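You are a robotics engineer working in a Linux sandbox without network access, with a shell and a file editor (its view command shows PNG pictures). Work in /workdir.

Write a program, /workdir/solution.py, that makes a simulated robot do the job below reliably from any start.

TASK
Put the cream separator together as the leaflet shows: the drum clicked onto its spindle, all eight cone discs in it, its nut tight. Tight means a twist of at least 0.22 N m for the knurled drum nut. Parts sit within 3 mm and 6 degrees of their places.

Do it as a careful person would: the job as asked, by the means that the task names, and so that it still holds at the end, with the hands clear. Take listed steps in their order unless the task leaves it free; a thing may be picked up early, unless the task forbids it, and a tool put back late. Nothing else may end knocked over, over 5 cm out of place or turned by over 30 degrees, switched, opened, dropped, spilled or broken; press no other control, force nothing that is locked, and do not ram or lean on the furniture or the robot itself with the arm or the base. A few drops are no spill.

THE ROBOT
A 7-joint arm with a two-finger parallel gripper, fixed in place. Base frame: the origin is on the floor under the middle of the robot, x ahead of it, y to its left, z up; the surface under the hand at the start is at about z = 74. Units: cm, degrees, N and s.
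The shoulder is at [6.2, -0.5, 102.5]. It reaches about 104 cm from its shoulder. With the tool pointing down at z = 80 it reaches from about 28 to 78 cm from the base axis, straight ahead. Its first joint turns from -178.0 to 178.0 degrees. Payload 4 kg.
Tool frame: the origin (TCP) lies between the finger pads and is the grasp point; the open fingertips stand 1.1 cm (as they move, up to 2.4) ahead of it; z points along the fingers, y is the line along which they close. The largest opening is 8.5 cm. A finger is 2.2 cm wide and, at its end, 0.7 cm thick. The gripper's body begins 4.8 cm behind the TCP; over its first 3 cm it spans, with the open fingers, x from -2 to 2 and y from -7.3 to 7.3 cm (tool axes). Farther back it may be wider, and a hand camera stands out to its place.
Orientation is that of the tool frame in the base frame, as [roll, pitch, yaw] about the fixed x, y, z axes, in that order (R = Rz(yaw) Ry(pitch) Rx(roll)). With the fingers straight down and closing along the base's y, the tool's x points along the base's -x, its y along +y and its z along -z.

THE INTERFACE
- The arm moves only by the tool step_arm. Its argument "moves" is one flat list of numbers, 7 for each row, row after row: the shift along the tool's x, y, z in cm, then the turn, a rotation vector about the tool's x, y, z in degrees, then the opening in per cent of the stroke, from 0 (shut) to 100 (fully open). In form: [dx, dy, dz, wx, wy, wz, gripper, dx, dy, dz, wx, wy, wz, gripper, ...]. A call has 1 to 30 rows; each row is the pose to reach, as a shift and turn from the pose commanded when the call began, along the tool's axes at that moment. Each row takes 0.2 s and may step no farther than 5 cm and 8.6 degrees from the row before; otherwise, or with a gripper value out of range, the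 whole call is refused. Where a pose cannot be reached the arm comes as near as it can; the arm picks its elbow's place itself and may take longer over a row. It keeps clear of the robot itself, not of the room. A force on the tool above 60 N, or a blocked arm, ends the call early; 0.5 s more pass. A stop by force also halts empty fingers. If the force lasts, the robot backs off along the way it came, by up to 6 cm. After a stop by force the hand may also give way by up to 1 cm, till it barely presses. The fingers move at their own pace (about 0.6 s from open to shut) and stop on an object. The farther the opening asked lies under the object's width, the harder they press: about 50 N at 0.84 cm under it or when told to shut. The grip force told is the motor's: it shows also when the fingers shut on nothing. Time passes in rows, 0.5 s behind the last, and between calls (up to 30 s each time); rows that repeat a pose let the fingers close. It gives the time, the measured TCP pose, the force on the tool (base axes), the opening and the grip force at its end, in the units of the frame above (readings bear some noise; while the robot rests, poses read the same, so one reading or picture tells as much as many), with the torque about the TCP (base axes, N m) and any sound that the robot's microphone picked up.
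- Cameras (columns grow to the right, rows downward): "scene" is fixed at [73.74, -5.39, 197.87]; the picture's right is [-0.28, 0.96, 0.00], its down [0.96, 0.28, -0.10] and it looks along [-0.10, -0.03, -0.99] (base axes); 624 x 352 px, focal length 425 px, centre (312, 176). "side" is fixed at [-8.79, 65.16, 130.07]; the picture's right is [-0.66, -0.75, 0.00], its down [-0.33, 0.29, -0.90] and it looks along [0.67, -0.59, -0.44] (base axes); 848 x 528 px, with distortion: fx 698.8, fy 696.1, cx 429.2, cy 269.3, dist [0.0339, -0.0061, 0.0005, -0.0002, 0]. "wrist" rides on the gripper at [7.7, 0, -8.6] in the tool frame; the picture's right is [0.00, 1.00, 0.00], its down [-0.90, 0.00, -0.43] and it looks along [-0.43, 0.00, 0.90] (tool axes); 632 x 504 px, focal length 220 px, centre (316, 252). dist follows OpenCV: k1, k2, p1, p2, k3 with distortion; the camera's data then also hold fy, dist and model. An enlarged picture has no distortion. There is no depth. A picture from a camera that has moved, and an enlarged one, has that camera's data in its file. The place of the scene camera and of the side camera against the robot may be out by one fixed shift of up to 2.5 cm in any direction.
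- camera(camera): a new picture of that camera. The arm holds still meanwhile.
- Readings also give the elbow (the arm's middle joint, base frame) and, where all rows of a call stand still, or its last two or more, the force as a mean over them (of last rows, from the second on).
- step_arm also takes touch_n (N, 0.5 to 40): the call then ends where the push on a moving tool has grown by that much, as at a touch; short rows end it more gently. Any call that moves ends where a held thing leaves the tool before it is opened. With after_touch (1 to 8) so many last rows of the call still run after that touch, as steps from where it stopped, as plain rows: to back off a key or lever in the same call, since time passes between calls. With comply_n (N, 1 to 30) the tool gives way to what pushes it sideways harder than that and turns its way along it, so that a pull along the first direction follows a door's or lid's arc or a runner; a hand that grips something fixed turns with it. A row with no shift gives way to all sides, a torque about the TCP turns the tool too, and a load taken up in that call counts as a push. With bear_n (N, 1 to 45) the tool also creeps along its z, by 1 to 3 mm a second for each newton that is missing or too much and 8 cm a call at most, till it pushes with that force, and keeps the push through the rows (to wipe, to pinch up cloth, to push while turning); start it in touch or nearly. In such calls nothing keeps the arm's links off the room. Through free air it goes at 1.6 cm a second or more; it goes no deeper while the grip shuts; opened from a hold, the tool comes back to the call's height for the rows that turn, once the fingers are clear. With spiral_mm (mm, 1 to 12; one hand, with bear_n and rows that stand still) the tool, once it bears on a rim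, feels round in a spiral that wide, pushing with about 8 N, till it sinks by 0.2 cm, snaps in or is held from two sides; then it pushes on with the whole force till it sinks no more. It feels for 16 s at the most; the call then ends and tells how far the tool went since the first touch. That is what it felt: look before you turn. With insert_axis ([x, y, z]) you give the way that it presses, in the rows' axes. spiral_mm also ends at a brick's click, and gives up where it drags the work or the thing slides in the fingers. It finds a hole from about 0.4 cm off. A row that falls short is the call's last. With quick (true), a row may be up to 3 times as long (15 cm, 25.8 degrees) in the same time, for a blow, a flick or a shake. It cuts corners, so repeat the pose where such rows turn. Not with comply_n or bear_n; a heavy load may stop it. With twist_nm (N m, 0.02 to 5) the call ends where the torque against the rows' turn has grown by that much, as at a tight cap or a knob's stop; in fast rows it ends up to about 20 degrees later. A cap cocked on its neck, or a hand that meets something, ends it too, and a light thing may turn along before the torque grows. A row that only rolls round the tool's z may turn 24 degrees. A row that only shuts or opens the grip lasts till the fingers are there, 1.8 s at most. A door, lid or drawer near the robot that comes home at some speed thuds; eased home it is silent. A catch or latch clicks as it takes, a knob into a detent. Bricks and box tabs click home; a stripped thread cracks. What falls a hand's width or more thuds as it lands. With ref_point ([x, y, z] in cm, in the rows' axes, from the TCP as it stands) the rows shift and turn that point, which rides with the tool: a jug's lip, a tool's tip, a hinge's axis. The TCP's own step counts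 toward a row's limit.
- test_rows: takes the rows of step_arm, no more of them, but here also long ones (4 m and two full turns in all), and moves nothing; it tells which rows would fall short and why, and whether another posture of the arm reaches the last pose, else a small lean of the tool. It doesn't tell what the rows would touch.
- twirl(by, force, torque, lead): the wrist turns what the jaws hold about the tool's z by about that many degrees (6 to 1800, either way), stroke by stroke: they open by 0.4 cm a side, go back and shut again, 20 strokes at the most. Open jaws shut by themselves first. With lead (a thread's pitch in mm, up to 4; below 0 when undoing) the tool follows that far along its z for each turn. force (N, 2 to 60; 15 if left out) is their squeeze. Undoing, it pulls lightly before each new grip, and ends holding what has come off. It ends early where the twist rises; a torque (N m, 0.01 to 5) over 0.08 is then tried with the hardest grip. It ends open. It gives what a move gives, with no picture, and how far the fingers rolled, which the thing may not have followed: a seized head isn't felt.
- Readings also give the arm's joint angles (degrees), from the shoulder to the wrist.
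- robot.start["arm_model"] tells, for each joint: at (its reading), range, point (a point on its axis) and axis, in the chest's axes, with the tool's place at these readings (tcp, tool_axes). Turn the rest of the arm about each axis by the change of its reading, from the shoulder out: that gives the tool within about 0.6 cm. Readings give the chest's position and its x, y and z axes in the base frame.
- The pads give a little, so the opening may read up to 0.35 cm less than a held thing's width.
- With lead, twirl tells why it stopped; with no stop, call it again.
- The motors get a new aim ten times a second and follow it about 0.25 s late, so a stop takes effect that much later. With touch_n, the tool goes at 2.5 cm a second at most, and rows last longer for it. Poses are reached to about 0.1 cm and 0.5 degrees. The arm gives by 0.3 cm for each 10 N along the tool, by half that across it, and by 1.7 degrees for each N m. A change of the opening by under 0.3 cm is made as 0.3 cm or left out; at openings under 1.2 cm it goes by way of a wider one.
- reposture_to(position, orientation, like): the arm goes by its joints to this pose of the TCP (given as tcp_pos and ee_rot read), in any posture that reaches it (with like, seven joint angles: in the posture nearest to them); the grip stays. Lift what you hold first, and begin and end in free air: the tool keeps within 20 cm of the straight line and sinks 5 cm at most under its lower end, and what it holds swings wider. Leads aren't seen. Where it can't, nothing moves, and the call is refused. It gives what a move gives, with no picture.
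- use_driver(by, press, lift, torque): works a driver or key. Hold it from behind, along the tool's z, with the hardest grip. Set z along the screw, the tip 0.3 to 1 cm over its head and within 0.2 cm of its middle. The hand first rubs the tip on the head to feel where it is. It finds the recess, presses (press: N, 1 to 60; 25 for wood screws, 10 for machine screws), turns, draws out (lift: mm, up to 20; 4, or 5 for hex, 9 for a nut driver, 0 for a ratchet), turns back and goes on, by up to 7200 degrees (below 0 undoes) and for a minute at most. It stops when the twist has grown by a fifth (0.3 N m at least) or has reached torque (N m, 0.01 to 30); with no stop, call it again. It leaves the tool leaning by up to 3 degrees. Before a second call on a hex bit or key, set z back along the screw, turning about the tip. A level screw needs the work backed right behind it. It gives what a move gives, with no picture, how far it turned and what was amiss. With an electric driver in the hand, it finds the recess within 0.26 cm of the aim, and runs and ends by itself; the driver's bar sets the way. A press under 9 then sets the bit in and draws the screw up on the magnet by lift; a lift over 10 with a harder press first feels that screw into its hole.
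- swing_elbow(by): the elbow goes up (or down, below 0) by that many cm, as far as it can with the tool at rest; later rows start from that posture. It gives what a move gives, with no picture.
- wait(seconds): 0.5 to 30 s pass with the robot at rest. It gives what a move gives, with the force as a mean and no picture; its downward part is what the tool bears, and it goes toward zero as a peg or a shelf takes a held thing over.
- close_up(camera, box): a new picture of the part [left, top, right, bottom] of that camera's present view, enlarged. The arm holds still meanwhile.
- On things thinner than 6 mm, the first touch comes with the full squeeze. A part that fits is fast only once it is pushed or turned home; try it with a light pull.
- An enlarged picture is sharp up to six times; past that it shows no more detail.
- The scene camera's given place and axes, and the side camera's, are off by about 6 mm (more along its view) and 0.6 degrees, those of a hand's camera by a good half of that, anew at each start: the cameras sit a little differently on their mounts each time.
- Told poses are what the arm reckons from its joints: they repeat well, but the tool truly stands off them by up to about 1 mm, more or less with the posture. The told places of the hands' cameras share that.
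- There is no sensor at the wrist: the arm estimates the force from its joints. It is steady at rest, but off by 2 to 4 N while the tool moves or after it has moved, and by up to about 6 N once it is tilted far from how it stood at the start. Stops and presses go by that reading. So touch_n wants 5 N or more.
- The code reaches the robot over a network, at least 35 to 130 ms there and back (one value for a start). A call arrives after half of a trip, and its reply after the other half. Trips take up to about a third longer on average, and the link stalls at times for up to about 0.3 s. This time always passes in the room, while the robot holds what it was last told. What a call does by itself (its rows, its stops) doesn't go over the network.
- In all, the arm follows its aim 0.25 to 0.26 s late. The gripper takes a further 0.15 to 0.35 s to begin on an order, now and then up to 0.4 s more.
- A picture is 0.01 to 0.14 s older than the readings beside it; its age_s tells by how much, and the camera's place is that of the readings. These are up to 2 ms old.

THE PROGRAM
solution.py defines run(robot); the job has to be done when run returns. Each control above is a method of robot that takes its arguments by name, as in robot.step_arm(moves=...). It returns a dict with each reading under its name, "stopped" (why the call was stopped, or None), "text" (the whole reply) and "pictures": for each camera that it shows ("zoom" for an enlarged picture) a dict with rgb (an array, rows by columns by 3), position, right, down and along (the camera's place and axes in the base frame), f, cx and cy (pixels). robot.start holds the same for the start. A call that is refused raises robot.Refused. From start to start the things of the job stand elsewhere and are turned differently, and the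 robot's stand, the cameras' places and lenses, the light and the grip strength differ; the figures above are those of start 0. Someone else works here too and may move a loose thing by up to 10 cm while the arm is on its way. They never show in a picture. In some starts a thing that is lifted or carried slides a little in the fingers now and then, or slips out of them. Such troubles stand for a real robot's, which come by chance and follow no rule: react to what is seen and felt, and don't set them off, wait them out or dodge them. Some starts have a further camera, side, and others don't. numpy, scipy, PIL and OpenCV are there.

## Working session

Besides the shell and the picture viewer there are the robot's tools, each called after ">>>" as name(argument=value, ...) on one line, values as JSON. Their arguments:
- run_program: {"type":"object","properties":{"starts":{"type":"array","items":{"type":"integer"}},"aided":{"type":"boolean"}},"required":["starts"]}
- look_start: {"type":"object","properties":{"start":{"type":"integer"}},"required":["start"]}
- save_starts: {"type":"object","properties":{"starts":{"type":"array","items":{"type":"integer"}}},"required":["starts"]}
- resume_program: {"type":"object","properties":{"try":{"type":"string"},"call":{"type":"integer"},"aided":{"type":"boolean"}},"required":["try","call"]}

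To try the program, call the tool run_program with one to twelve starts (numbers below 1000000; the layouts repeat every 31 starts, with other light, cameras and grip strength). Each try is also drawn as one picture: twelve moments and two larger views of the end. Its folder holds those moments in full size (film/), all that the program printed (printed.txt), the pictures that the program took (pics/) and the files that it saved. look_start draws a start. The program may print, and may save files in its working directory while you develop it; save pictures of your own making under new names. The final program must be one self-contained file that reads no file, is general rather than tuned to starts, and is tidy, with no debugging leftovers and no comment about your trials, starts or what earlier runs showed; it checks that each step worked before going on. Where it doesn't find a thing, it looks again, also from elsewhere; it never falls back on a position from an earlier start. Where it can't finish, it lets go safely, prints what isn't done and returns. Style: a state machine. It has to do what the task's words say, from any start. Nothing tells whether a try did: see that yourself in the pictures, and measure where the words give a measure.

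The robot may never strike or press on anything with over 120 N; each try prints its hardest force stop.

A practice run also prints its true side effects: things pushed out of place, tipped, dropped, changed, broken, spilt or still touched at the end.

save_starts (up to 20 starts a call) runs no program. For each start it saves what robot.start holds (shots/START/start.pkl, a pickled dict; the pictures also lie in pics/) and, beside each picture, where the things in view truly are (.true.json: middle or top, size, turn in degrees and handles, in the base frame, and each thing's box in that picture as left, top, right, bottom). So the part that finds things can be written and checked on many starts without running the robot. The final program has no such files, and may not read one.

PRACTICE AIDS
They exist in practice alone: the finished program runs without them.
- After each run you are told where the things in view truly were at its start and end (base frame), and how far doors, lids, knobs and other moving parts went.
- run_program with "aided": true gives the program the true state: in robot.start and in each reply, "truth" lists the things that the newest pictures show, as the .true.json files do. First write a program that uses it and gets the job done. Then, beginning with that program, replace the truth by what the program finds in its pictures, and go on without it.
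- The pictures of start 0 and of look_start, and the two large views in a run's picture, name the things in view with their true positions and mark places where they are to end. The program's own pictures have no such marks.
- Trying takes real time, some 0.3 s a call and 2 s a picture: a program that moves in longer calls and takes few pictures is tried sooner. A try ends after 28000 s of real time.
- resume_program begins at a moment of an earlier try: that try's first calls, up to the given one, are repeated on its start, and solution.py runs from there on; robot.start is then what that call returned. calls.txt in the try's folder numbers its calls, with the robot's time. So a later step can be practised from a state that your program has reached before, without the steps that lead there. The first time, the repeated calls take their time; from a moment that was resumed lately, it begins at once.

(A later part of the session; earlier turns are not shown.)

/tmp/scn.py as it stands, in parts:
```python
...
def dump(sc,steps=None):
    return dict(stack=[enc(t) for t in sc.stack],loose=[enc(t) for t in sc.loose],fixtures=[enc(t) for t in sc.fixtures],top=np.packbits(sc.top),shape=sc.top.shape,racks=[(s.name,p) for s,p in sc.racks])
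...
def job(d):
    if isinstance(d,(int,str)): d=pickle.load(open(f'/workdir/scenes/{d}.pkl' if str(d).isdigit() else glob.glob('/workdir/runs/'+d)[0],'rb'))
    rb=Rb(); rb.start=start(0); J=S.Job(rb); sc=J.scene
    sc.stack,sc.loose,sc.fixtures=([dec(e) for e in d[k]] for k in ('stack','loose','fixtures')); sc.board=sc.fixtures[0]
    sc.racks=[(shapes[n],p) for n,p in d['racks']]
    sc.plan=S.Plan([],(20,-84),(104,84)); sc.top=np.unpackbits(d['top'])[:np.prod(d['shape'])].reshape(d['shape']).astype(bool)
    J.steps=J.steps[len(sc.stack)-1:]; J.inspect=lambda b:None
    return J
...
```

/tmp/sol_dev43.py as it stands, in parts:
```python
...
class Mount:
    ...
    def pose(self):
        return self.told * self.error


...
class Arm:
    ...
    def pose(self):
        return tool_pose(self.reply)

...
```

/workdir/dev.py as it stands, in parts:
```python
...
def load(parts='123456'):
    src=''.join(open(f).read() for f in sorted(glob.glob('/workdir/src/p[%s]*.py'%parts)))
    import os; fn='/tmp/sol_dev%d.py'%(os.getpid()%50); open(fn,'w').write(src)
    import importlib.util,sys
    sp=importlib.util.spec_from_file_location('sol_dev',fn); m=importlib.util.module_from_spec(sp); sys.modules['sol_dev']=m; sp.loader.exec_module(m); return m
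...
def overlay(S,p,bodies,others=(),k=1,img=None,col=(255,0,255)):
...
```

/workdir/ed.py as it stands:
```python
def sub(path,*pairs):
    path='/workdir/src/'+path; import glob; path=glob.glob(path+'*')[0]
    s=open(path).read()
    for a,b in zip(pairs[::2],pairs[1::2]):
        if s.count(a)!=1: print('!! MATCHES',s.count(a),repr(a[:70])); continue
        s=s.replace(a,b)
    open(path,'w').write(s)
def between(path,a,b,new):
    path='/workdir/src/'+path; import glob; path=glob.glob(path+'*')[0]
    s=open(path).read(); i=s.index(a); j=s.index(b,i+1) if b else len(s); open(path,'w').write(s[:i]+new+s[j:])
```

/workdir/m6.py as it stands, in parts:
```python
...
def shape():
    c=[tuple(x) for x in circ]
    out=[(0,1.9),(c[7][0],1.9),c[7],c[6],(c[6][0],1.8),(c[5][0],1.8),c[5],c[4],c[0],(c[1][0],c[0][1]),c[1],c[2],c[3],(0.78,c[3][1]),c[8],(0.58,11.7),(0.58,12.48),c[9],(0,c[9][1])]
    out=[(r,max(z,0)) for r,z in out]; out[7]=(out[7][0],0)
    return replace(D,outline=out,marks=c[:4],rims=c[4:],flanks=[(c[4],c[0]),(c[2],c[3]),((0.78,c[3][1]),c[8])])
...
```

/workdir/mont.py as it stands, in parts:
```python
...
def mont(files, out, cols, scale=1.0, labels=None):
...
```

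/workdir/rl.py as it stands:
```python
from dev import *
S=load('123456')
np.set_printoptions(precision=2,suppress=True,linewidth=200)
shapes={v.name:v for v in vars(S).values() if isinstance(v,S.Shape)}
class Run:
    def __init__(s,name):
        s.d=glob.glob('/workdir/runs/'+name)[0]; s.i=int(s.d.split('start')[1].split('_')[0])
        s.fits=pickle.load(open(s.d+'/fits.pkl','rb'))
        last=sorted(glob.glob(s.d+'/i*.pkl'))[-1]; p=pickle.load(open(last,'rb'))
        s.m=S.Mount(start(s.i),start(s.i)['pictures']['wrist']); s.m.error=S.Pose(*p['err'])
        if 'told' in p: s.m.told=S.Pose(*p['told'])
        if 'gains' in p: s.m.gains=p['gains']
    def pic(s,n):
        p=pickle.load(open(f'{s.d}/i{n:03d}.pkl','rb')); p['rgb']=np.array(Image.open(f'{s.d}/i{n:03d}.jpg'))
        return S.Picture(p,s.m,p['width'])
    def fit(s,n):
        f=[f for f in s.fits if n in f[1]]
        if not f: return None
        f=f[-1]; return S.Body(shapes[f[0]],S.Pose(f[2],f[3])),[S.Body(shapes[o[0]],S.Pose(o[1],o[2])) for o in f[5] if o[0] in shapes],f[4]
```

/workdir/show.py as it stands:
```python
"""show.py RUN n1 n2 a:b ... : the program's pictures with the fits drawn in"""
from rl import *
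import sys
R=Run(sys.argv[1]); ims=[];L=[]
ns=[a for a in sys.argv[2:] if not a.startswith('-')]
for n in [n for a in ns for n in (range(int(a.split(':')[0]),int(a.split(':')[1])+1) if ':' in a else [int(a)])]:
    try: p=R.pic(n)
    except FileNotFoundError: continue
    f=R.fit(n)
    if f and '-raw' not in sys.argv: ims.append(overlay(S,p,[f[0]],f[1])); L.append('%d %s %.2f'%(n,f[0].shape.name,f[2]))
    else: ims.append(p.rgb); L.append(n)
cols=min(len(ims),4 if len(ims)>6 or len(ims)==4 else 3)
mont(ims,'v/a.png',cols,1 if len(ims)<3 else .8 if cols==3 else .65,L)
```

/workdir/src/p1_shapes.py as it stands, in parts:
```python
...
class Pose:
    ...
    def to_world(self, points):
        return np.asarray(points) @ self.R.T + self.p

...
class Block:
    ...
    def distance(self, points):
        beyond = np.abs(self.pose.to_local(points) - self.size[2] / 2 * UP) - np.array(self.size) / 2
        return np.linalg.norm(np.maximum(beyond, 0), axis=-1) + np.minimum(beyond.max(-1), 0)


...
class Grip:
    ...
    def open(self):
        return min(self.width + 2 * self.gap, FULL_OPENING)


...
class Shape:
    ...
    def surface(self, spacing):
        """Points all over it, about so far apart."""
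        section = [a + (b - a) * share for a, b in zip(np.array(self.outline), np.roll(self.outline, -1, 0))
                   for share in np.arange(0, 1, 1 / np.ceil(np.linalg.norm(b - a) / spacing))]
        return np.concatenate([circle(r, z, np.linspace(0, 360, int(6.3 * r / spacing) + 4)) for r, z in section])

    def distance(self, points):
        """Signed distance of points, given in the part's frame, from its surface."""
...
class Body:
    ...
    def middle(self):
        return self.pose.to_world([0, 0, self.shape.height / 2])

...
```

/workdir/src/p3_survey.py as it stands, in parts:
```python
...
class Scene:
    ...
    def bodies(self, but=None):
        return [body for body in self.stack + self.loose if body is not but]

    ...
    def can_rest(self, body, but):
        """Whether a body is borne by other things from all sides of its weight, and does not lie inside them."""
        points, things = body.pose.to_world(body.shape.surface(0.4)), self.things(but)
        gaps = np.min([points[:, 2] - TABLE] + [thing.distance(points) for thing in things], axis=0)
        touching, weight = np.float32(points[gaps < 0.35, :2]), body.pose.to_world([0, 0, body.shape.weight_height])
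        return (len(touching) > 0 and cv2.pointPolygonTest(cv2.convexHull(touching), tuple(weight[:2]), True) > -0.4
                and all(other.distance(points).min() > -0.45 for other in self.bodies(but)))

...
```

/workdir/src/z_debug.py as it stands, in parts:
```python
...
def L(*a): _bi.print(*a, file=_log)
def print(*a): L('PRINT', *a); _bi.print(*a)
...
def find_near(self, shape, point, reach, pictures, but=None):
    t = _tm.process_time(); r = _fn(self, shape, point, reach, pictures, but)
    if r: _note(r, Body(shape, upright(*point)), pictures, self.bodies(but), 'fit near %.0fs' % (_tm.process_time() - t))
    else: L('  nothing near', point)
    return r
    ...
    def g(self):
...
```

>>> run_program(starts=[0,1,3,4,5,6], aided=true)

```text
start 0: the program ran to its end; ended at 437 s after 225 calls; force stops 0; side effects: none; picture: runs/025_start0/film.png
truly, at the start (base frame, cm): rubber ring middle [62.4, 26.8, 76.0], turned -89.0 degrees; cone disc middle [45.2, 37.0, 77.1], turned -89.0 degrees; cone disc middle [45.4, 28.5, 77.1], turned -89.0 degrees; cone disc middle [45.6, 20.0, 77.1], turned -89.0 degrees; cone disc middle [45.8, 11.5, 77.1], turned -89.0 degrees; cone disc middle [53.7, 37.2, 77.1], turned -89.0 degrees; cone disc middle [53.9, 28.7, 77.1], turned -89.0 degrees; cone disc middle [54.1, 20.2, 77.1], turned -89.0 degrees; cone disc middle [54.3, 11.7, 77.1], turned -89.0 degrees; necked disc middle [62.2, 37.3, 77.8], turned -89.0 degrees; drum hood middle [46.8, -24.4, 78.4], turned 42.0 degrees; milk spout middle [77.0, -10.3, 78.2], turned 109.0 degrees; cream spout middle [72.8, -35.1, 75.8], turned -2.0 degrees; float chamber middle [51.1, -38.9, 75.9], turned -99.0 degrees; float middle [73.4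, 21.2, 75.1], turned -116.0 degrees; milk tank middle [45.8, -57.0, 78.2], turned -92.0 degrees
truly, at the end (base frame, cm): rubber ring middle [58.4, -2.9, 82.8], turned -160.0 degrees; cone disc middle [45.2, 37.0, 77.1], turned -89.0 degrees; cone disc middle [45.4, 28.5, 77.1], turned -89.0 degrees; cone disc middle [59.4, 2.2, 84.9], turned 171.0 degrees; cone disc middle [59.5, -14.7, 75.1], turned 102.0 degrees; cone disc middle [53.7, 37.2, 77.1], turned -89.0 degrees; cone disc middle [53.9, 28.7, 77.1], turned -89.0 degrees; cone disc middle [54.5, -4.1, 84.1], turned 144.0 degrees; cone disc middle [58.4, -2.9, 84.2], turned -99.0 degrees; necked disc middle [62.2, 37.3, 77.8], turned -89.0 degrees; drum hood middle [46.8, -24.4, 78.4], turned 42.0 degrees; milk spout middle [77.3, -10.4, 78.2], turned 110.0 degrees; cream spout middle [72.8, -35.1, 75.8], turned -2.0 degrees; float chamber middle [51.1, -38.9, 75.9], turned -99.0 degrees; float middle [73.4, 21.2, 75.1], turned -116.0 degrees; milk tank middle [45.8, -57.0, 78.2], turned -92.0 degrees
drop cone n 1 at r 2.3 on tube 1 []
drop cone n 1 at r 0.7 on tube 1 [(np.float64(4.1), np.float64(10.1), 178)]
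drop cone n 1 at r 1.7 on tube 1 [(np.float64(5.2), np.float64(10.9), 123)]

start 1: the program ran to its end; ended at 494 s after 260 calls; force stops 0; side effects: none; picture: runs/025_start1/film.png
truly, at the start (base frame, cm): rubber ring middle [60.1, 25.7, 76.0], turned -89.0 degrees; cone disc middle [42.9, 35.9, 77.1], turned -89.0 degrees; cone disc middle [43.1, 27.4, 77.1], turned -89.0 degrees; cone disc middle [43.3, 18.9, 77.1], turned -89.0 degrees; cone disc middle [43.4, 10.4, 77.1], turned -89.0 degrees; cone disc middle [51.4, 36.0, 77.1], turned -89.0 degrees; cone disc middle [51.6, 27.5, 77.1], turned -89.0 degrees; cone disc middle [51.8, 19.0, 77.1], turned -89.0 degrees; cone disc middle [51.9, 10.5, 77.1], turned -89.0 degrees; necked disc middle [59.9, 36.2, 77.8], turned -89.0 degrees; drum hood middle [45.9, -25.7, 78.4], turned 6.0 degrees; milk spout middle [70.9, -14.5, 78.2], turned -173.0 degrees; cream spout middle [77.7, -35.7, 75.8], turned 81.0 degrees; float chamber middle [46.3, -38.7, 75.9], turned -95.0 degrees; float middle [76.3, 25.9, 75.1], turned -111.0 degrees; milk tank middle [51.4, -56.5, 78.2], turned -81.0 degrees
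truly, at the end (base frame, cm): rubber ring middle [58.3, -2.8, 82.8], turned -161.0 degrees; cone disc middle [42.9, 35.9, 77.1], turned -89.0 degrees; cone disc middle [40.0, -22.0, 75.1], turned 177.0 degrees; cone disc middle [58.4, -2.9, 86.0], turned -118.0 degrees; cone disc middle [58.4, -2.8, 84.8], turned -104.0 degrees; cone disc middle [57.3, 2.0, 85.1], turned -106.0 degrees; cone disc middle [62.6, -3.9, 82.2], turned -106.0 degrees; cone disc middle [58.4, -2.9, 85.4], turned -104.0 degrees; cone disc middle [58.4, -2.8, 84.2], turned -104.0 degrees; necked disc middle [59.9, 36.2, 77.8], turned -89.0 degrees; drum hood middle [45.9, -25.7, 78.4], turned 6.0 degrees; milk spout middle [70.9, -14.5, 78.2], turned -173.0 degrees; cream spout middle [77.7, -35.7, 75.8], turned 81.0 degrees; float chamber middle [46.3, -38.7, 75.9], turned -95.0 degrees; float middle [76.3, 25.9, 75.1], turned -111.0 degrees; milk tank middle [51.4, -56.5, 78.2], turned -81.0 degrees
drop cone n 4 at r 0.1 on tube 4 [(np.float64(4.5), np.float64(8.1), 91)]
drop cone n 4 at r 0.2 on tube 4 []
drop cone n 4 at r 2.1 on tube 4 [(np.float64(4.9), np.float64(11.0), 23)]

start 3: the program ran to its end; ended at 96 s after 29 calls; force stops 0; side effects: none; picture: runs/025_start3/film.png
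truly, at the start (base frame, cm): rubber ring middle [54.3, 44.5, 76.0], turned -87.0 degrees; cone disc middle [36.8, 54.2, 77.1], turned -87.0 degrees; cone disc middle [37.2, 45.7, 77.1], turned -87.0 degrees; cone disc middle [37.7, 37.2, 77.1], turned -87.0 degrees; cone disc middle [38.1, 28.8, 77.1], turned -87.0 degrees; cone disc middle [45.3, 54.7, 77.1], turned -87.0 degrees; cone disc middle [45.7, 46.2, 77.1], turned -87.0 degrees; cone disc middle [46.2, 37.7, 77.1], turned -87.0 degrees; cone disc middle [46.6, 29.2, 77.1], turned -87.0 degrees; necked disc middle [53.8, 55.1, 77.8], turned -87.0 degrees; drum hood middle [44.0, -6.8, 78.4], turned 168.0 degrees; milk spout middle [68.7, -1.0, 78.2], turned 70.0 degrees; cream spout middle [67.6, -21.2, 75.8], turned 70.0 degrees; float chamber middle [43.8, -20.7, 75.9], turned -76.0 degrees; float middle [70.1, 38.1, 75.1], turned 167.0 degrees; milk tank middle [53.1, -43.2, 78.2], turned -80.0 degrees
truly, at the end (base frame, cm): rubber ring middle [54.3, 44.5, 76.0], turned -87.0 degrees; cone disc middle [36.8, 54.2, 77.1], turned -87.0 degrees; cone disc middle [37.2, 45.7, 77.1], turned -87.0 degrees; cone disc middle [37.7, 37.2, 77.1], turned -87.0 degrees; cone disc middle [38.1, 28.8, 77.1], turned -87.0 degrees; cone disc middle [45.3, 54.7, 77.1], turned -87.0 degrees; cone disc middle [45.7, 46.2, 77.1], turned -87.0 degrees; cone disc middle [46.2, 37.7, 77.1], turned -87.0 degrees; cone disc middle [46.6, 29.2, 77.1], turned -87.0 degrees; necked disc middle [53.8, 55.1, 77.8], turned -87.0 degrees; drum hood middle [44.0, -6.8, 78.4], turned 168.0 degrees; milk spout middle [68.7, -1.0, 78.2], turned 70.0 degrees; cream spout middle [67.6, -21.2, 75.8], turned 70.0 degrees; float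 chamber middle [43.8, -20.7, 75.9], turned -76.0 degrees; float middle [70.1, 38.1, 75.1], turned 167.0 degrees; milk tank middle [53.1, -43.2, 78.2], turned -80.0 degrees
search: the drum base was not found

start 4: the program ran to its end; ended at 499 s after 261 calls; force stops 0; side effects: none; picture: runs/025_start4/film.png
truly, at the start (base frame, cm): rubber ring middle [49.2, 34.9, 76.0], turned -90.0 degrees; cone disc middle [32.1, 45.5, 77.1], turned -90.0 degrees; cone disc middle [32.2, 37.0, 77.1], turned -90.0 degrees; cone disc middle [32.2, 28.5, 77.1], turned -90.0 degrees; cone disc middle [32.2, 20.0, 77.1], turned -90.0 degrees; cone disc middle [40.6, 45.5, 77.1], turned -90.0 degrees; cone disc middle [40.7, 37.0, 77.1], turned -90.0 degrees; cone disc middle [40.7, 28.5, 77.1], turned -90.0 degrees; cone disc middle [40.7, 20.0, 77.1], turned -90.0 degrees; necked disc middle [49.1, 45.5, 77.8], turned -90.0 degrees; drum hood middle [35.0, -19.2, 78.4], turned -24.0 degrees; milk spout middle [65.1, -5.9, 78.2], turned -129.0 degrees; cream spout middle [60.6, -29.7, 75.8], turned -104.0 degrees; float chamber middle [40.4, -32.0, 75.9], turned -90.0 degrees; float middle [61.6, 28.1, 75.1], turned 83.0 degrees; milk tank middle [42.5, -50.7, 78.2], turned -88.0 degrees
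truly, at the end (base frame, cm): rubber ring middle [48.4, 2.1, 82.8], turned -72.0 degrees; cone disc middle [32.1, 45.5, 77.1], turned -90.0 degrees; cone disc middle [48.0, 7.1, 85.0], turned -108.0 degrees; cone disc middle [48.4, 2.2, 86.0], turned -134.0 degrees; cone disc middle [48.4, 2.2, 84.8], turned -120.0 degrees; cone disc middle [50.3, -1.9, 84.9], turned 127.0 degrees; cone disc middle [57.5, -24.0, 75.6], turned 117.0 degrees; cone disc middle [48.4, 2.2, 85.4], turned -133.0 degrees; cone disc middle [48.4, 2.2, 84.2], turned -121.0 degrees; necked disc middle [49.1, 45.5, 77.8], turned -90.0 degrees; drum hood middle [35.0, -19.2, 78.4], turned -24.0 degrees; milk spout middle [65.1, -5.9, 78.2], turned -129.0 degrees; cream spout middle [60.9, -30.1, 75.8], turned -104.0 degrees; float chamber middle [40.4, -32.0, 75.9], turned -90.0 degrees; float middle [61.6, 28.1, 75.1], turned 83.0 degrees; milk tank middle [42.5, -50.7, 78.2], turned -88.0 degrees
drop cone n 4 at r 0.6 on tube 4 []
drop cone n 4 at r 1.1 on tube 4 [(np.float64(4.9), np.float64(10.9), 41)]
drop cone n 4 at r 1.9 on tube 4 [(np.float64(4.6), np.float64(10.8), 164)]

start 5: the program ran to its end; ended at 562 s after 306 calls; force stops 0; side effects: none; picture: runs/025_start5/film.png
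truly, at the start (base frame, cm): rubber ring middle [58.0, 33.6, 76.0], turned -94.0 degrees; cone disc middle [41.7, 45.2, 77.1], turned -94.0 degrees; cone disc middle [41.1, 36.7, 77.1], turned -94.0 degrees; cone disc middle [40.6, 28.2, 77.1], turned -94.0 degrees; cone disc middle [40.1, 19.7, 77.1], turned -94.0 degrees; cone disc middle [50.1, 44.7, 77.1], turned -94.0 degrees; cone disc middle [49.6, 36.2, 77.1], turned -94.0 degrees; cone disc middle [49.1, 27.7, 77.1], turned -94.0 degrees; cone disc middle [48.6, 19.2, 77.1], turned -94.0 degrees; necked disc middle [58.6, 44.1, 77.8], turned -94.0 degrees; drum hood middle [41.4, -19.1, 78.4], turned -90.0 degrees; milk spout middle [68.5, -12.8, 78.2], turned -115.0 degrees; cream spout middle [72.9, -34.3, 75.8], turned 67.0 degrees; float chamber middle [44.8, -32.9, 75.9], turned -77.0 degrees; float middle [68.8, 11.9, 75.1], turned 0.0 degrees; milk tank middle [50.6, -53.3, 78.2], turned 172.0 degrees
truly, at the end (base frame, cm): rubber ring middle [58.4, 2.1, 82.8], turned -149.0 degrees; cone disc middle [38.4, 10.1, 75.1], turned -131.0 degrees; cone disc middle [61.8, -1.6, 84.8], turned -160.0 degrees; cone disc middle [58.4, 2.1, 86.0], turned -138.0 degrees; cone disc middle [58.4, 2.2, 84.8], turned -126.0 degrees; cone disc middle [52.1, 11.7, 75.1], turned -141.0 degrees; cone disc middle [46.3, 1.5, 75.1], turned -138.0 degrees; cone disc middle [58.4, 2.1, 85.4], turned -128.0 degrees; cone disc middle [58.4, 2.2, 84.2], turned -124.0 degrees; necked disc middle [57.7, 6.7, 84.6], turned 162.0 degrees; drum hood middle [41.4, -19.1, 78.4], turned -90.0 degrees; milk spout middle [68.5, -12.8, 78.2], turned -115.0 degrees; cream spout middle [72.9, -34.3, 75.8], turned 67.0 degrees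; float chamber middle [44.8, -32.9, 75.9], turned -77.0 degrees; float middle [68.8, 11.9, 75.1], turned 0.0 degrees; milk tank middle [50.6, -53.3, 78.2], turned 172.0 degrees
drop cone n 4 at r 2.1 on tube 4 []
drop cone n 4 at r 2.3 on tube 4 [(np.float64(5.0), np.float64(10.7), 125)]
drop cone n 4 at r 2.4 on tube 4 []
drop cone n 4 at r 0.3 on tube 4 []
drop neck n 4 at r 1.8 on tube 4 [(np.float64(4.7), np.float64(10.5), 157)]

start 6: the program ran to its end; ended at 538 s after 268 calls; force stops 0; side effects: none; picture: runs/025_start6/film.png
truly, at the start (base frame, cm): rubber ring middle [57.2, 39.8, 76.0], turned -92.0 degrees; cone disc middle [40.5, 50.8, 77.1], turned -92.0 degrees; cone disc middle [40.3, 42.3, 77.1], turned -92.0 degrees; cone disc middle [40.0, 33.8, 77.1], turned -92.0 degrees; cone disc middle [39.8, 25.3, 77.1], turned -92.0 degrees; cone disc middle [49.0, 50.5, 77.1], turned -92.0 degrees; cone disc middle [48.8, 42.0, 77.1], turned -92.0 degrees; cone disc middle [48.5, 33.5, 77.1], turned -92.0 degrees; cone disc middle [48.3, 25.0, 77.1], turned -92.0 degrees; necked disc middle [57.5, 50.3, 77.8], turned -92.0 degrees; drum hood middle [37.9, -12.0, 78.4], turned -151.0 degrees; milk spout middle [68.7, -0.7, 78.2], turned 156.0 degrees; cream spout middle [60.6, -28.9, 75.8], turned 87.0 degrees; float chamber middle [40.1, -29.1, 75.9], turned -67.0 degrees; float middle [69.0, 17.7, 75.1], turned 36.0 degrees; milk tank middle [51.2, -48.7, 78.2], turned 6.0 degrees
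truly, at the end (base frame, cm): rubber ring middle [53.3, 7.1, 82.8], turned -74.0 degrees; cone disc middle [40.5, 50.8, 77.1], turned -92.0 degrees; cone disc middle [57.5, 8.4, 84.8], turned -136.0 degrees; cone disc middle [53.5, 7.2, 86.0], turned -125.0 degrees; cone disc middle [53.4, 7.2, 84.8], turned -125.0 degrees; cone disc middle [49.7, 4.3, 84.8], turned -111.0 degrees; cone disc middle [38.3, 1.2, 75.1], turned -114.0 degrees; cone disc middle [53.4, 7.2, 85.4], turned -125.0 degrees; cone disc middle [53.4, 7.2, 84.2], turned -106.0 degrees; necked disc middle [57.5, 50.3, 77.8], turned -92.0 degrees; drum hood middle [37.9, -12.0, 78.4], turned -151.0 degrees; milk spout middle [68.7, -0.7, 78.2], turned 156.0 degrees; cream spout middle [60.6, -28.9, 75.8], turned 87.0 degrees; float chamber middle [40.1, -29.1, 75.9], turned -67.0 degrees; float middle [69.0, 17.7, 75.1], turned 36.0 degrees; milk tank middle [51.2, -48.7, 78.2], turned 6.0 degrees
drop cone n 4 at r 1.3 on tube 4 []
drop cone n 4 at r 1.7 on tube 4 [(np.float64(4.1), np.float64(10.8), 69)]
drop cone n 4 at r 1.7 on tube 4 [(np.float64(4.8), np.float64(10.8), 170)]
```

```bash
cd /workdir; grep -vE "^  c[0-9]+ t" runs/025_start3/log.txt | cut -c1-200 | tail -22;  grep -vE "^  c[0-9]+ t" runs/021_start3/log.txt | grep -E "drum base|nothing|PRINT" | cut -c1-200 | head -12; python3 show.py 025_start3 3 4 11 12 13 14
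```

```text
  fit float chamber i[1, 2, 3, 4, 5] sup 0.66 q0.42 n1292 p[ 43.76 -20.71   0.12] rel[ -9.64 -32.84   0.01] moved[-0.04  0.09  0.12] tilt 0.2
  fit necked disc i[1, 2, 3, 4, 5] sup 0.88 q0.53 n392 p[53.85 55.12  1.96] rel[ 0.45 42.99  1.84] moved[ 0.05  0.12 -0.04] tilt 0.1
  fit rubber ring i[1, 2, 3, 4, 5] sup 0.82 q0.55 n697 p[54.36 44.5   1.87] rel[ 0.95 32.37  1.76] moved[-0.04 -0.1   0.07] tilt 0.2
  fit float i[1, 2, 3, 4, 5] sup 0.80 q0.55 n481 p[70.19 37.99  0.18] rel[16.79 25.86  0.06] moved[-0.01 -0.01  0.18] tilt 0.0
  fit plug i[1, 2, 3, 4, 5] sup 0.78 q0.53 n289 p[55.45 29.64  0.88] rel[ 2.05 17.51  0.76] moved[0.05 0.04 0.08] tilt 0.3
  fit drum hood i[1, 2, 3, 4, 5] sup 0.90 q0.59 n1276 p[44.01 -6.89  0.14] rel[ -9.39 -19.02   0.03] moved[ 0.01 -0.09  0.14] tilt 0.1
  fit drum nut i[1, 2, 3, 4, 5] sup 0.84 q0.59 n344 p[63.42 19.42  0.1 ] rel[10.02  7.29 -0.02] moved[0.02 0.02 0.1 ] tilt 0.1
  fit cone disc i[1, 2, 3, 4, 5] sup 0.89 q0.57 n585 p[46.6  29.16  2.1 ] rel[-6.8  17.03  1.98] moved[ 0.   -0.04  0.1 ] tilt 0.2
  fit cone disc i[1, 2, 3, 4, 5] sup 0.88 q0.58 n587 p[38.14 28.74  2.09] rel[-15.26  16.61   1.97] moved[ 0.14 -0.06  0.09] tilt 0.1
  fit cone disc i[1, 2, 3, 4, 5] sup 0.86 q0.52 n434 p[45.74 46.14  2.08] rel[-7.66 34.01  1.96] moved[-0.06 -0.06  0.08] tilt 0.1
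  fit cone disc i[1, 2, 3, 4, 5] sup 0.90 q0.52 n440 p[37.28 45.72  2.11] rel[-16.12  33.59   1.99] moved[ 0.08 -0.08  0.11] tilt 0.1
  fit cone disc i[1, 2, 3, 4, 5] sup 0.82 q0.51 n442 p[36.87 54.2   2.09] rel[-16.53  42.07   1.98] moved[ 0.07 -0.    0.09] tilt 0.0
  fit cone disc i[1, 2, 3, 4, 5] sup 0.88 q0.52 n473 p[46.17 37.62  2.09] rel[-7.23 25.49  1.98] moved[-0.03  0.02  0.09] tilt 0.0
  fit cone disc i[1, 2, 3, 4, 5] sup 0.85 q0.50 n512 p[37.71 37.22  2.13] rel[-15.7   25.09   2.02] moved[0.11 0.02 0.13] tilt 0.1
  fit cone disc i[1, 2, 3, 4, 5] sup 0.82 q0.54 n415 p[45.33 54.65  2.01] rel[-8.07 42.52  1.89] moved[0.13 0.05 0.01] tilt 0.0
  nothing near [42.94  7.29 74.  ]
  mount [-0.16  0.2  -0.18] [-0.14  0.    0.25] housing [53.4  12.13 74.12] label -180 [('milk tank', [53.0, -43.0], 0), ('milk spout', [67.0, -0.0], 0), ('cream spout', [66.0, -21.0], 0), ('float cha
CHOOSE drum base (c24)
SEARCH drum base (c24)
  nothing near [42.94  7.29 74.  ]
PRINT search: the drum base was not found
FINISH  (c28)
SURVEY drum base (c2)
  fit drum base i[1, 2, 3, 4] sup 0.63 q0.36 n945 p[44.39  3.74  4.14] rel[-9.   -8.39  4.1 ] moved[-0.09 -0.09  0.06] tilt 106.4
  mount [-0.2   0.19 -0.11] [-0.14  0.1   0.17] housing [53.39 12.13 74.04] label -180 [('milk tank', [53.0, -43.0], 0), ('milk spout', [67.0, -0.0], 0), ('cream spout', [66.0, -21.0], 0), ('float cha
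CHOOSE drum base (c22)
  fit drum base i[10, 11] sup 0.83 q0.44 n528 p[44.39  3.72  4.28] rel[-9.   -8.41  4.24] moved[ 0.   -0.03  0.14] tilt 106.5
  fit drum base i[10, 11] sup 0.83 q0.44 n528 p[44.39  3.72  4.28] rel[-9.   -8.41  4.24] moved[ 0.   -0.03  0.14] tilt 106.5
PLAN drum base (c26)
  plan final=False drum base side 165 lean 66 r0 h7.2 tilt 106>0 | [ 56. -10.  74.] side 255 drop 0.0 rise 4.0 cost 5.4 8.1 cpu 0.9
APPROACH drum base (c26)
  near drum base i12 0.45
  fit drum base i[13] sup 0.87 q0.55 n316 p[44.27  3.8   4.27] rel[-9.12 -8.33  4.23] moved[-0.12  0.09  0.18] tilt 106.8
  fit drum base i[13, 14] sup 0.90 q0.58 n522 p[44.26  3.81  4.27] rel[-9.13 -8.32  4.23] moved[-0.01  0.02  0.19] tilt 106.8
```

View /workdir/v/a.png

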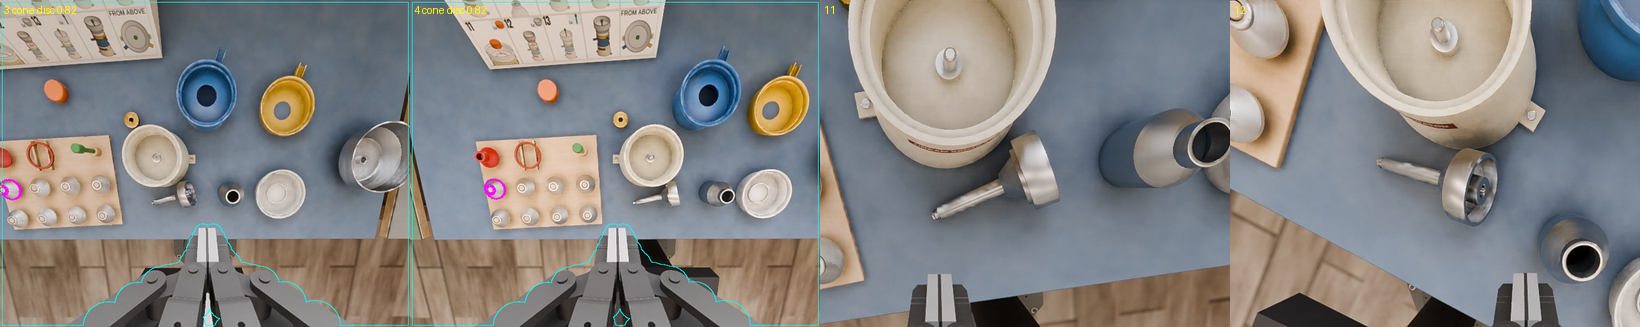

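```bash
cd /workdir; ls runs/025_start3/scene*; cat > t34.py <<'E'
from scn import *
R=Run('025_start3'); J=job('025_start3/scene_c024*'); sc=J.scene
_b=S.best_fits
def bf(g,*a,**k):
    r=_b(g,*a,**k)
    print([(x.middle.round(1).tolist(),round(x.pose.tilt)) for x in g[:12]])
    for f in r[:4]:
        pts=f.body.pose.to_world(f.body.shape.surface(.4))
        print('  ',f.body.middle.round(1),round(f.body.pose.tilt),'%.2f %.2f'%(f.support,f.quality),f.count,sc.can_rest(f.body,None),'table %.2f'%(pts[:,2].min()-74),'housing %.2f'%sc.stack[0].distance(pts).min())
    return r
S.best_fits=bf
for ps,reach in (([3,4,2],6.0),([11,12],7.0)):
    print(sc.find_near(S.DRUM,np.array([42.94,7.29,74]),reach,[R.pic(n) for n in ps]) is not None)
E
python3 t34.py
```

```text
runs/025_start3/scene_c024.pkl
[([42.5, 9.4, 76.0], 111), ([42.0, 9.4, 76.5], 104), ([45.0, 3.8, 80.6], 21), ([44.0, 3.8, 80.6], 14), ([43.5, 8.9, 79.1], 76), ([43.0, 7.4, 80.6], 35), ([42.5, 2.8, 81.1], 28), ([46.6, 2.8, 80.6], 48), ([41.0, 7.4, 77.0], 118), ([47.1, 1.3, 80.6], 55), ([36.9, 9.4, 76.0], 104), ([36.9, 10.4, 76.0], 104)]
   [42.5  9.6 76.6] 106 0.72 0.43 934 False table 0.21 housing 0.88
   [42.5  9.6 76.6] 106 0.71 0.43 935 True table 0.21 housing 0.89
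   [43.2  8.9 78.5] 83 0.39 0.20 992 False table 0.12 housing 1.20
   [44.   3.7 80.5] 15 0.37 0.18 1070 True table -0.50 housing 1.24
True
[([42.5, 9.4, 76.5], 111), ([43.0, 9.9, 76.5], 104), ([43.0, 8.9, 80.6], 48), ([43.5, 7.4, 80.6], 35), ([45.0, 3.8, 81.1], 14), ([45.0, 3.8, 80.6], 28), ([44.5, 6.4, 81.1], 21), ([46.1, 0.3, 79.6], 69), ([42.5, 13.4, 77.0], 90), ([45.6, 0.3, 80.1], 62), ([43.5, 9.9, 80.6], 90), ([45.0, 7.4, 77.5], 111)]
   [42.7  9.6 76.7] 107 0.63 0.38 607 False table 0.36 housing 0.88
   [42.7  9.6 76.7] 107 0.63 0.38 611 False table 0.36 housing 0.88
   [45.8  0.4 79. ] 75 0.34 0.16 618 False table -0.08 housing 0.72
   [45.5  0.3 79.2] 74 0.31 0.16 603 False table 0.07 housing 0.84
False
```

```bash
cd /workdir; python3 - <<'E'
from ed import *
sub('p3','points[gaps < 0.35, :2]','points[gaps < 0.65, :2]')
E
cat > lod.py <<'E'
from scn import *
import os
def cases():
    for f in sorted(glob.glob('runs/02[5-9]*/lodged*.pkl')):
        d=pickle.load(open(f,'rb')); run=f.split('/')[1]
        yield run+'/'+f[-5],d,Run(run)
if __name__=='__main__':
    ims=[];L=[]
    for name,d,R in cases():
        ims.append(R.pic(d['pics'][0]).rgb); L.append('%s t%d'%(name[4:],d['new']['tilt'])); print(name,d['pics'],d['new'],d['call'])
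    mont(ims,'v/a.png',4,.62,L)
E
python3 lod.py
```

```text
025_start0/1 [54, 55, 56, 57, 58] {'name': 'cone disc', 'centre': [54.5, -4.1, 84.1], 'size': [5.5, 5.5, 2.2], 'yaw': 145.0, 'tilt': 178, 'foot_top_z': [82.8, 85.3]} 196
025_start0/2 [63, 64, 65, 66, 67] {'name': 'cone disc', 'centre': [59.4, 2.2, 84.9], 'size': [5.5, 5.5, 2.2], 'yaw': 171.0, 'tilt': 123, 'foot_top_z': [81.8, 88.0]} 224
025_start1/1 [59, 60, 61, 62, 63] {'name': 'cone disc', 'centre': [62.6, -3.9, 82.2], 'size': [5.5, 5.5, 2.2], 'yaw': -106.0, 'tilt': 91, 'foot_top_z': [79.2, 85.3]} 211
025_start1/2 [73, 74, 75, 76, 77] {'name': 'cone disc', 'centre': [57.3, 2.0, 85.1], 'size': [5.5, 5.5, 2.2], 'yaw': -106.0, 'tilt': 23, 'foot_top_z': [82.6, 87.5]} 259
025_start4/1 [64, 65, 66, 67, 68] {'name': 'cone disc', 'centre': [48.0, 7.1, 85.0], 'size': [5.5, 5.5, 2.2], 'yaw': -108.0, 'tilt': 41, 'foot_top_z': [81.8, 88.1]} 231
025_start4/2 [73, 74, 75, 76, 77] {'name': 'cone disc', 'centre': [50.3, -1.9, 84.9], 'size': [5.5, 5.5, 2.2], 'yaw': 127.0, 'tilt': 164, 'foot_top_z': [82.8, 86.9]} 260
025_start5/1 [64, 65, 66, 67, 68] {'name': 'cone disc', 'centre': [61.7, -1.6, 84.8], 'size': [5.5, 5.5, 2.2], 'yaw': -160.0, 'tilt': 125, 'foot_top_z': [81.1, 88.5]} 235
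025_start5/2 [83, 84, 85, 86, 87] {'name': 'necked disc', 'centre': [57.7, 6.7, 84.6], 'size': [5.5, 5.5, 3.7], 'yaw': 162.0, 'tilt': 157, 'foot_top_z': [81.4, 87.8]} 305
025_start6/1 [64, 65, 66, 67, 68] {'name': 'cone disc', 'centre': [57.5, 8.4, 84.8], 'size': [5.5, 5.5, 2.2], 'yaw': -136.0, 'tilt': 69, 'foot_top_z': [81.4, 88.1]} 239
025_start6/2 [73, 74, 75, 76, 77] {'name': 'cone disc', 'centre': [49.7, 4.3, 84.8], 'size': [5.5, 5.5, 2.2], 'yaw': -111.0, 'tilt': 170, 'foot_top_z': [83.1, 86.5]} 267
```

View /workdir/v/a.png

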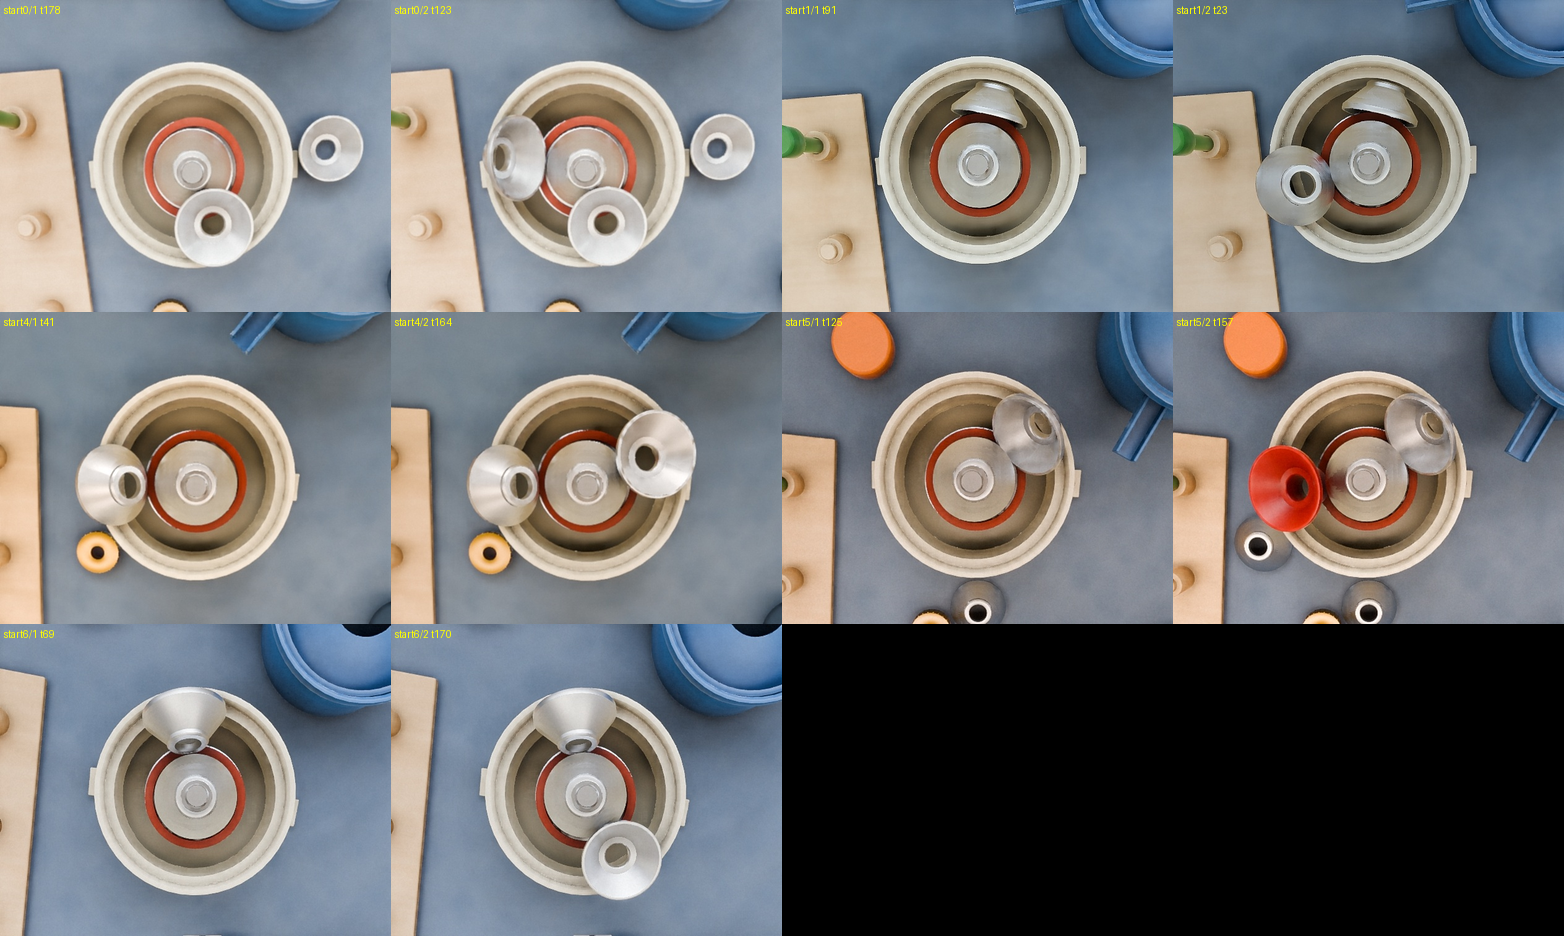

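```bash
cd /workdir; cat > t35.py <<'E'
from lod import *
import sys
sel=eval(sys.argv[1]); ims=[];L=[]; prev={}; out={}
_b=S.best_fits
def bf(g,*a,**k):
    r=_b(g,*a,**k); T=np.array(cur['new']['centre'])
    print('   rank',[i for i,x in enumerate(g) if np.linalg.norm(x.middle-T)<1.3 and abs(x.pose.tilt-cur['new']['tilt'])<25],[('%.1f'%np.linalg.norm(f.body.middle-T),round(f.body.pose.tilt),'%.2f %.2f'%(f.support,f.quality)) for f in r[:4]]); return r
S.best_fits=bf
for name,d,R in cases():
    cur=d; J=job(d); sc=J.scene; sh=shapes[d['new']['name']]
    if name[-1]=='2' and prev.get(name[:-1]): sc.loose.append(prev[name[:-1]])
    ps=[R.pic(d['pics'][i]) for i in sel]; t=time.process_time()
    f=sc.find_near(sh,sc.stack[0].pose.p+10*S.UP,7.0,ps); dt=time.process_time()-t
    if not f: print(name,'NONE',d['new']['tilt']); continue
    print(name,'err',f.body.middle-d['new']['centre'],'tilt %.0f/%d sup %.2f q %.2f n%d %.0fs'%(f.body.pose.tilt,d['new']['tilt'],f.support,f.quality,f.count,dt),flush=True)
    prev[name[:-1]]=f.body; out[name]=enc(f.body)
    ims.append(overlay(S,ps[0],[f.body],sc.bodies())); L.append(name)
mont(ims,'v/a.png',4,.62,L); pickle.dump(out,open('lodged_fits%s.pkl'%len(sel),'wb'))
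E
(python3 t35.py "[1,2]" > /tmp/a.txt &  python3 t35.py "[0,1,2]" > /tmp/b.txt; wait); cat /tmp/a.txt; echo; cat /tmp/b.txt
```

```text
   rank [0, 1] [('0.1', 177, '0.85 0.58'), ('0.1', 177, '0.87 0.58'), ('1.9', 12, '0.53 0.29'), ('2.1', 50, '0.52 0.29')]
025_start0/1 err [ 0.09 -0.07 -0.01] tilt 177/178 sup 0.85 q 0.58 n192 8s
   rank [0, 1, 5] [('0.2', 119, '0.70 0.39'), ('8.2', 118, '0.55 0.38'), ('0.2', 122, '0.62 0.35'), ('7.9', 118, '0.45 0.33')]
025_start0/2 err [ 0.05 -0.14  0.17] tilt 119/123 sup 0.70 q 0.39 n215 9s
   rank [] [('9.4', 83, '0.53 0.24'), ('8.6', 94, '0.47 0.23'), ('0.7', 119, '0.53 0.22'), ('0.8', 122, '0.48 0.22')]
025_start1/1 err [-8.92  2.2   2.13] tilt 83/91 sup 0.53 q 0.24 n247 9s
   rank [0, 1, 2, 4, 6] [('0.2', 23, '0.93 0.67'), ('0.2', 23, '0.94 0.67'), ('0.6', 13, '0.75 0.45'), ('1.1', 37, '0.49 0.28')]
025_start1/2 err [-0.18 -0.02  0.14] tilt 23/23 sup 0.93 q 0.67 n240 10s
   rank [0, 1] [('0.1', 41, '0.90 0.58'), ('0.1', 41, '0.90 0.58'), ('4.8', 121, '0.49 0.31'), ('4.7', 120, '0.38 0.22')]
025_start4/1 err [-0.04  0.07  0.08] tilt 41/41 sup 0.90 q 0.58 n264 9s
   rank [0, 1] [('0.2', 164, '0.89 0.65'), ('0.1', 167, '0.85 0.55'), ('1.8', 12, '0.62 0.40'), ('1.8', 17, '0.52 0.28')]
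025_start4/2 err [0.04 0.11 0.1 ] tilt 164/164 sup 0.89 q 0.65 n197 10s
   rank [0, 1, 11] [('0.2', 125, '0.87 0.55'), ('0.2', 131, '0.65 0.39'), ('13.2', 120, '0.50 0.33'), ('1.1', 19, '0.57 0.26')]
025_start5/1 err [ 0.05 -0.15  0.09] tilt 125/125 sup 0.87 q 0.55 n217 9s
   rank [0, 1, 5, 11] [('0.2', 156, '0.95 0.62'), ('0.2', 156, '0.94 0.61'), ('0.8', 153, '0.57 0.31'), ('2.4', 19, '0.56 0.30')]
025_start5/2 err [-0.05 -0.14  0.14] tilt 156/157 sup 0.95 q 0.62 n210 11s
   rank [8] [('0.2', 63, '0.66 0.40'), ('9.7', 120, '0.67 0.40'), ('6.0', 120, '0.58 0.37'), ('9.2', 120, '0.58 0.32')]
025_start6/1 err [0.17 0.09 0.14] tilt 63/69 sup 0.66 q 0.40 n276 10s
   rank [0, 1, 6] [('0.2', 169, '0.84 0.58'), ('0.2', 170, '0.83 0.57'), ('0.5', 165, '0.52 0.30'), ('1.9', 41, '0.56 0.30')]
025_start6/2 err [0.16 0.1  0.01] tilt 169/170 sup 0.84 q 0.58 n200 10s

   rank [0, 1] [('0.1', 178, '0.90 0.64'), ('0.1', 178, '0.89 0.64'), ('2.0', 13, '0.55 0.30'), ('0.7', 142, '0.51 0.29')]
025_start0/1 err [ 0.09 -0.07 -0.01] tilt 178/178 sup 0.90 q 0.64 n295 10s
   rank [0, 1, 2, 5] [('0.1', 123, '0.86 0.55'), ('0.1', 121, '0.72 0.39'), ('0.5', 128, '0.57 0.32'), ('1.8', 59, '0.57 0.30')]
025_start0/2 err [ 0.07 -0.05  0.05] tilt 123/123 sup 0.86 q 0.55 n329 11s
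   rank [11] [('0.3', 103, '0.60 0.30'), ('9.5', 91, '0.50 0.21'), ('9.0', 102, '0.47 0.20'), ('8.9', 93, '0.45 0.19')]
025_start1/1 err [-0.34  0.05  0.01] tilt 103/91 sup 0.60 q 0.30 n293 11s
   rank [0, 1, 2, 5, 6, 7] [('0.2', 23, '0.94 0.66'), ('0.2', 23, '0.93 0.66'), ('0.2', 23, '0.93 0.66'), ('0.3', 20, '0.80 0.52')]
025_start1/2 err [-0.18 -0.02  0.13] tilt 23/23 sup 0.94 q 0.66 n382 11s
   rank [0, 1, 2] [('0.1', 41, '0.89 0.59'), ('0.1', 41, '0.88 0.58'), ('1.3', 18, '0.43 0.22'), ('1.4', 33, '0.41 0.20')]
025_start4/1 err [-0.03  0.06  0.08] tilt 41/41 sup 0.89 q 0.59 n405 12s
   rank [0, 1, 6] [('0.2', 163, '0.85 0.64'), ('0.1', 167, '0.82 0.55'), ('1.8', 12, '0.61 0.41'), ('2.0', 26, '0.57 0.32')]
025_start4/2 err [0.04 0.12 0.1 ] tilt 163/164 sup 0.85 q 0.64 n305 12s
   rank [0, 1, 7] [('0.2', 125, '0.87 0.57'), ('0.3', 125, '0.66 0.37'), ('0.9', 137, '0.54 0.29'), ('1.1', 48, '0.45 0.22')]
025_start5/1 err [ 0.04 -0.15  0.07] tilt 125/125 sup 0.87 q 0.57 n323 12s
   rank [0, 1, 4, 5] [('0.2', 156, '0.95 0.62'), ('0.1', 154, '0.74 0.43'), ('3.3', 27, '0.59 0.33'), ('0.6', 149, '0.58 0.32')]
025_start5/2 err [-0.06 -0.14  0.13] tilt 156/157 sup 0.95 q 0.62 n317 13s
   rank [3, 5] [('0.1', 69, '0.91 0.59'), ('0.2', 63, '0.65 0.38'), ('8.6', 106, '0.51 0.21'), ('8.8', 91, '0.50 0.20')]
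025_start6/1 err [ 0.11  0.08 -0.05] tilt 69/69 sup 0.91 q 0.59 n408 11s
   rank [0, 1, 3] [('0.2', 169, '0.85 0.61'), ('0.2', 169, '0.86 0.60'), ('0.5', 166, '0.58 0.36'), ('1.9', 10, '0.54 0.34')]
025_start6/2 err [ 0.17  0.1  -0.  ] tilt 169/170 sup 0.85 q 0.61 n305 12s
```

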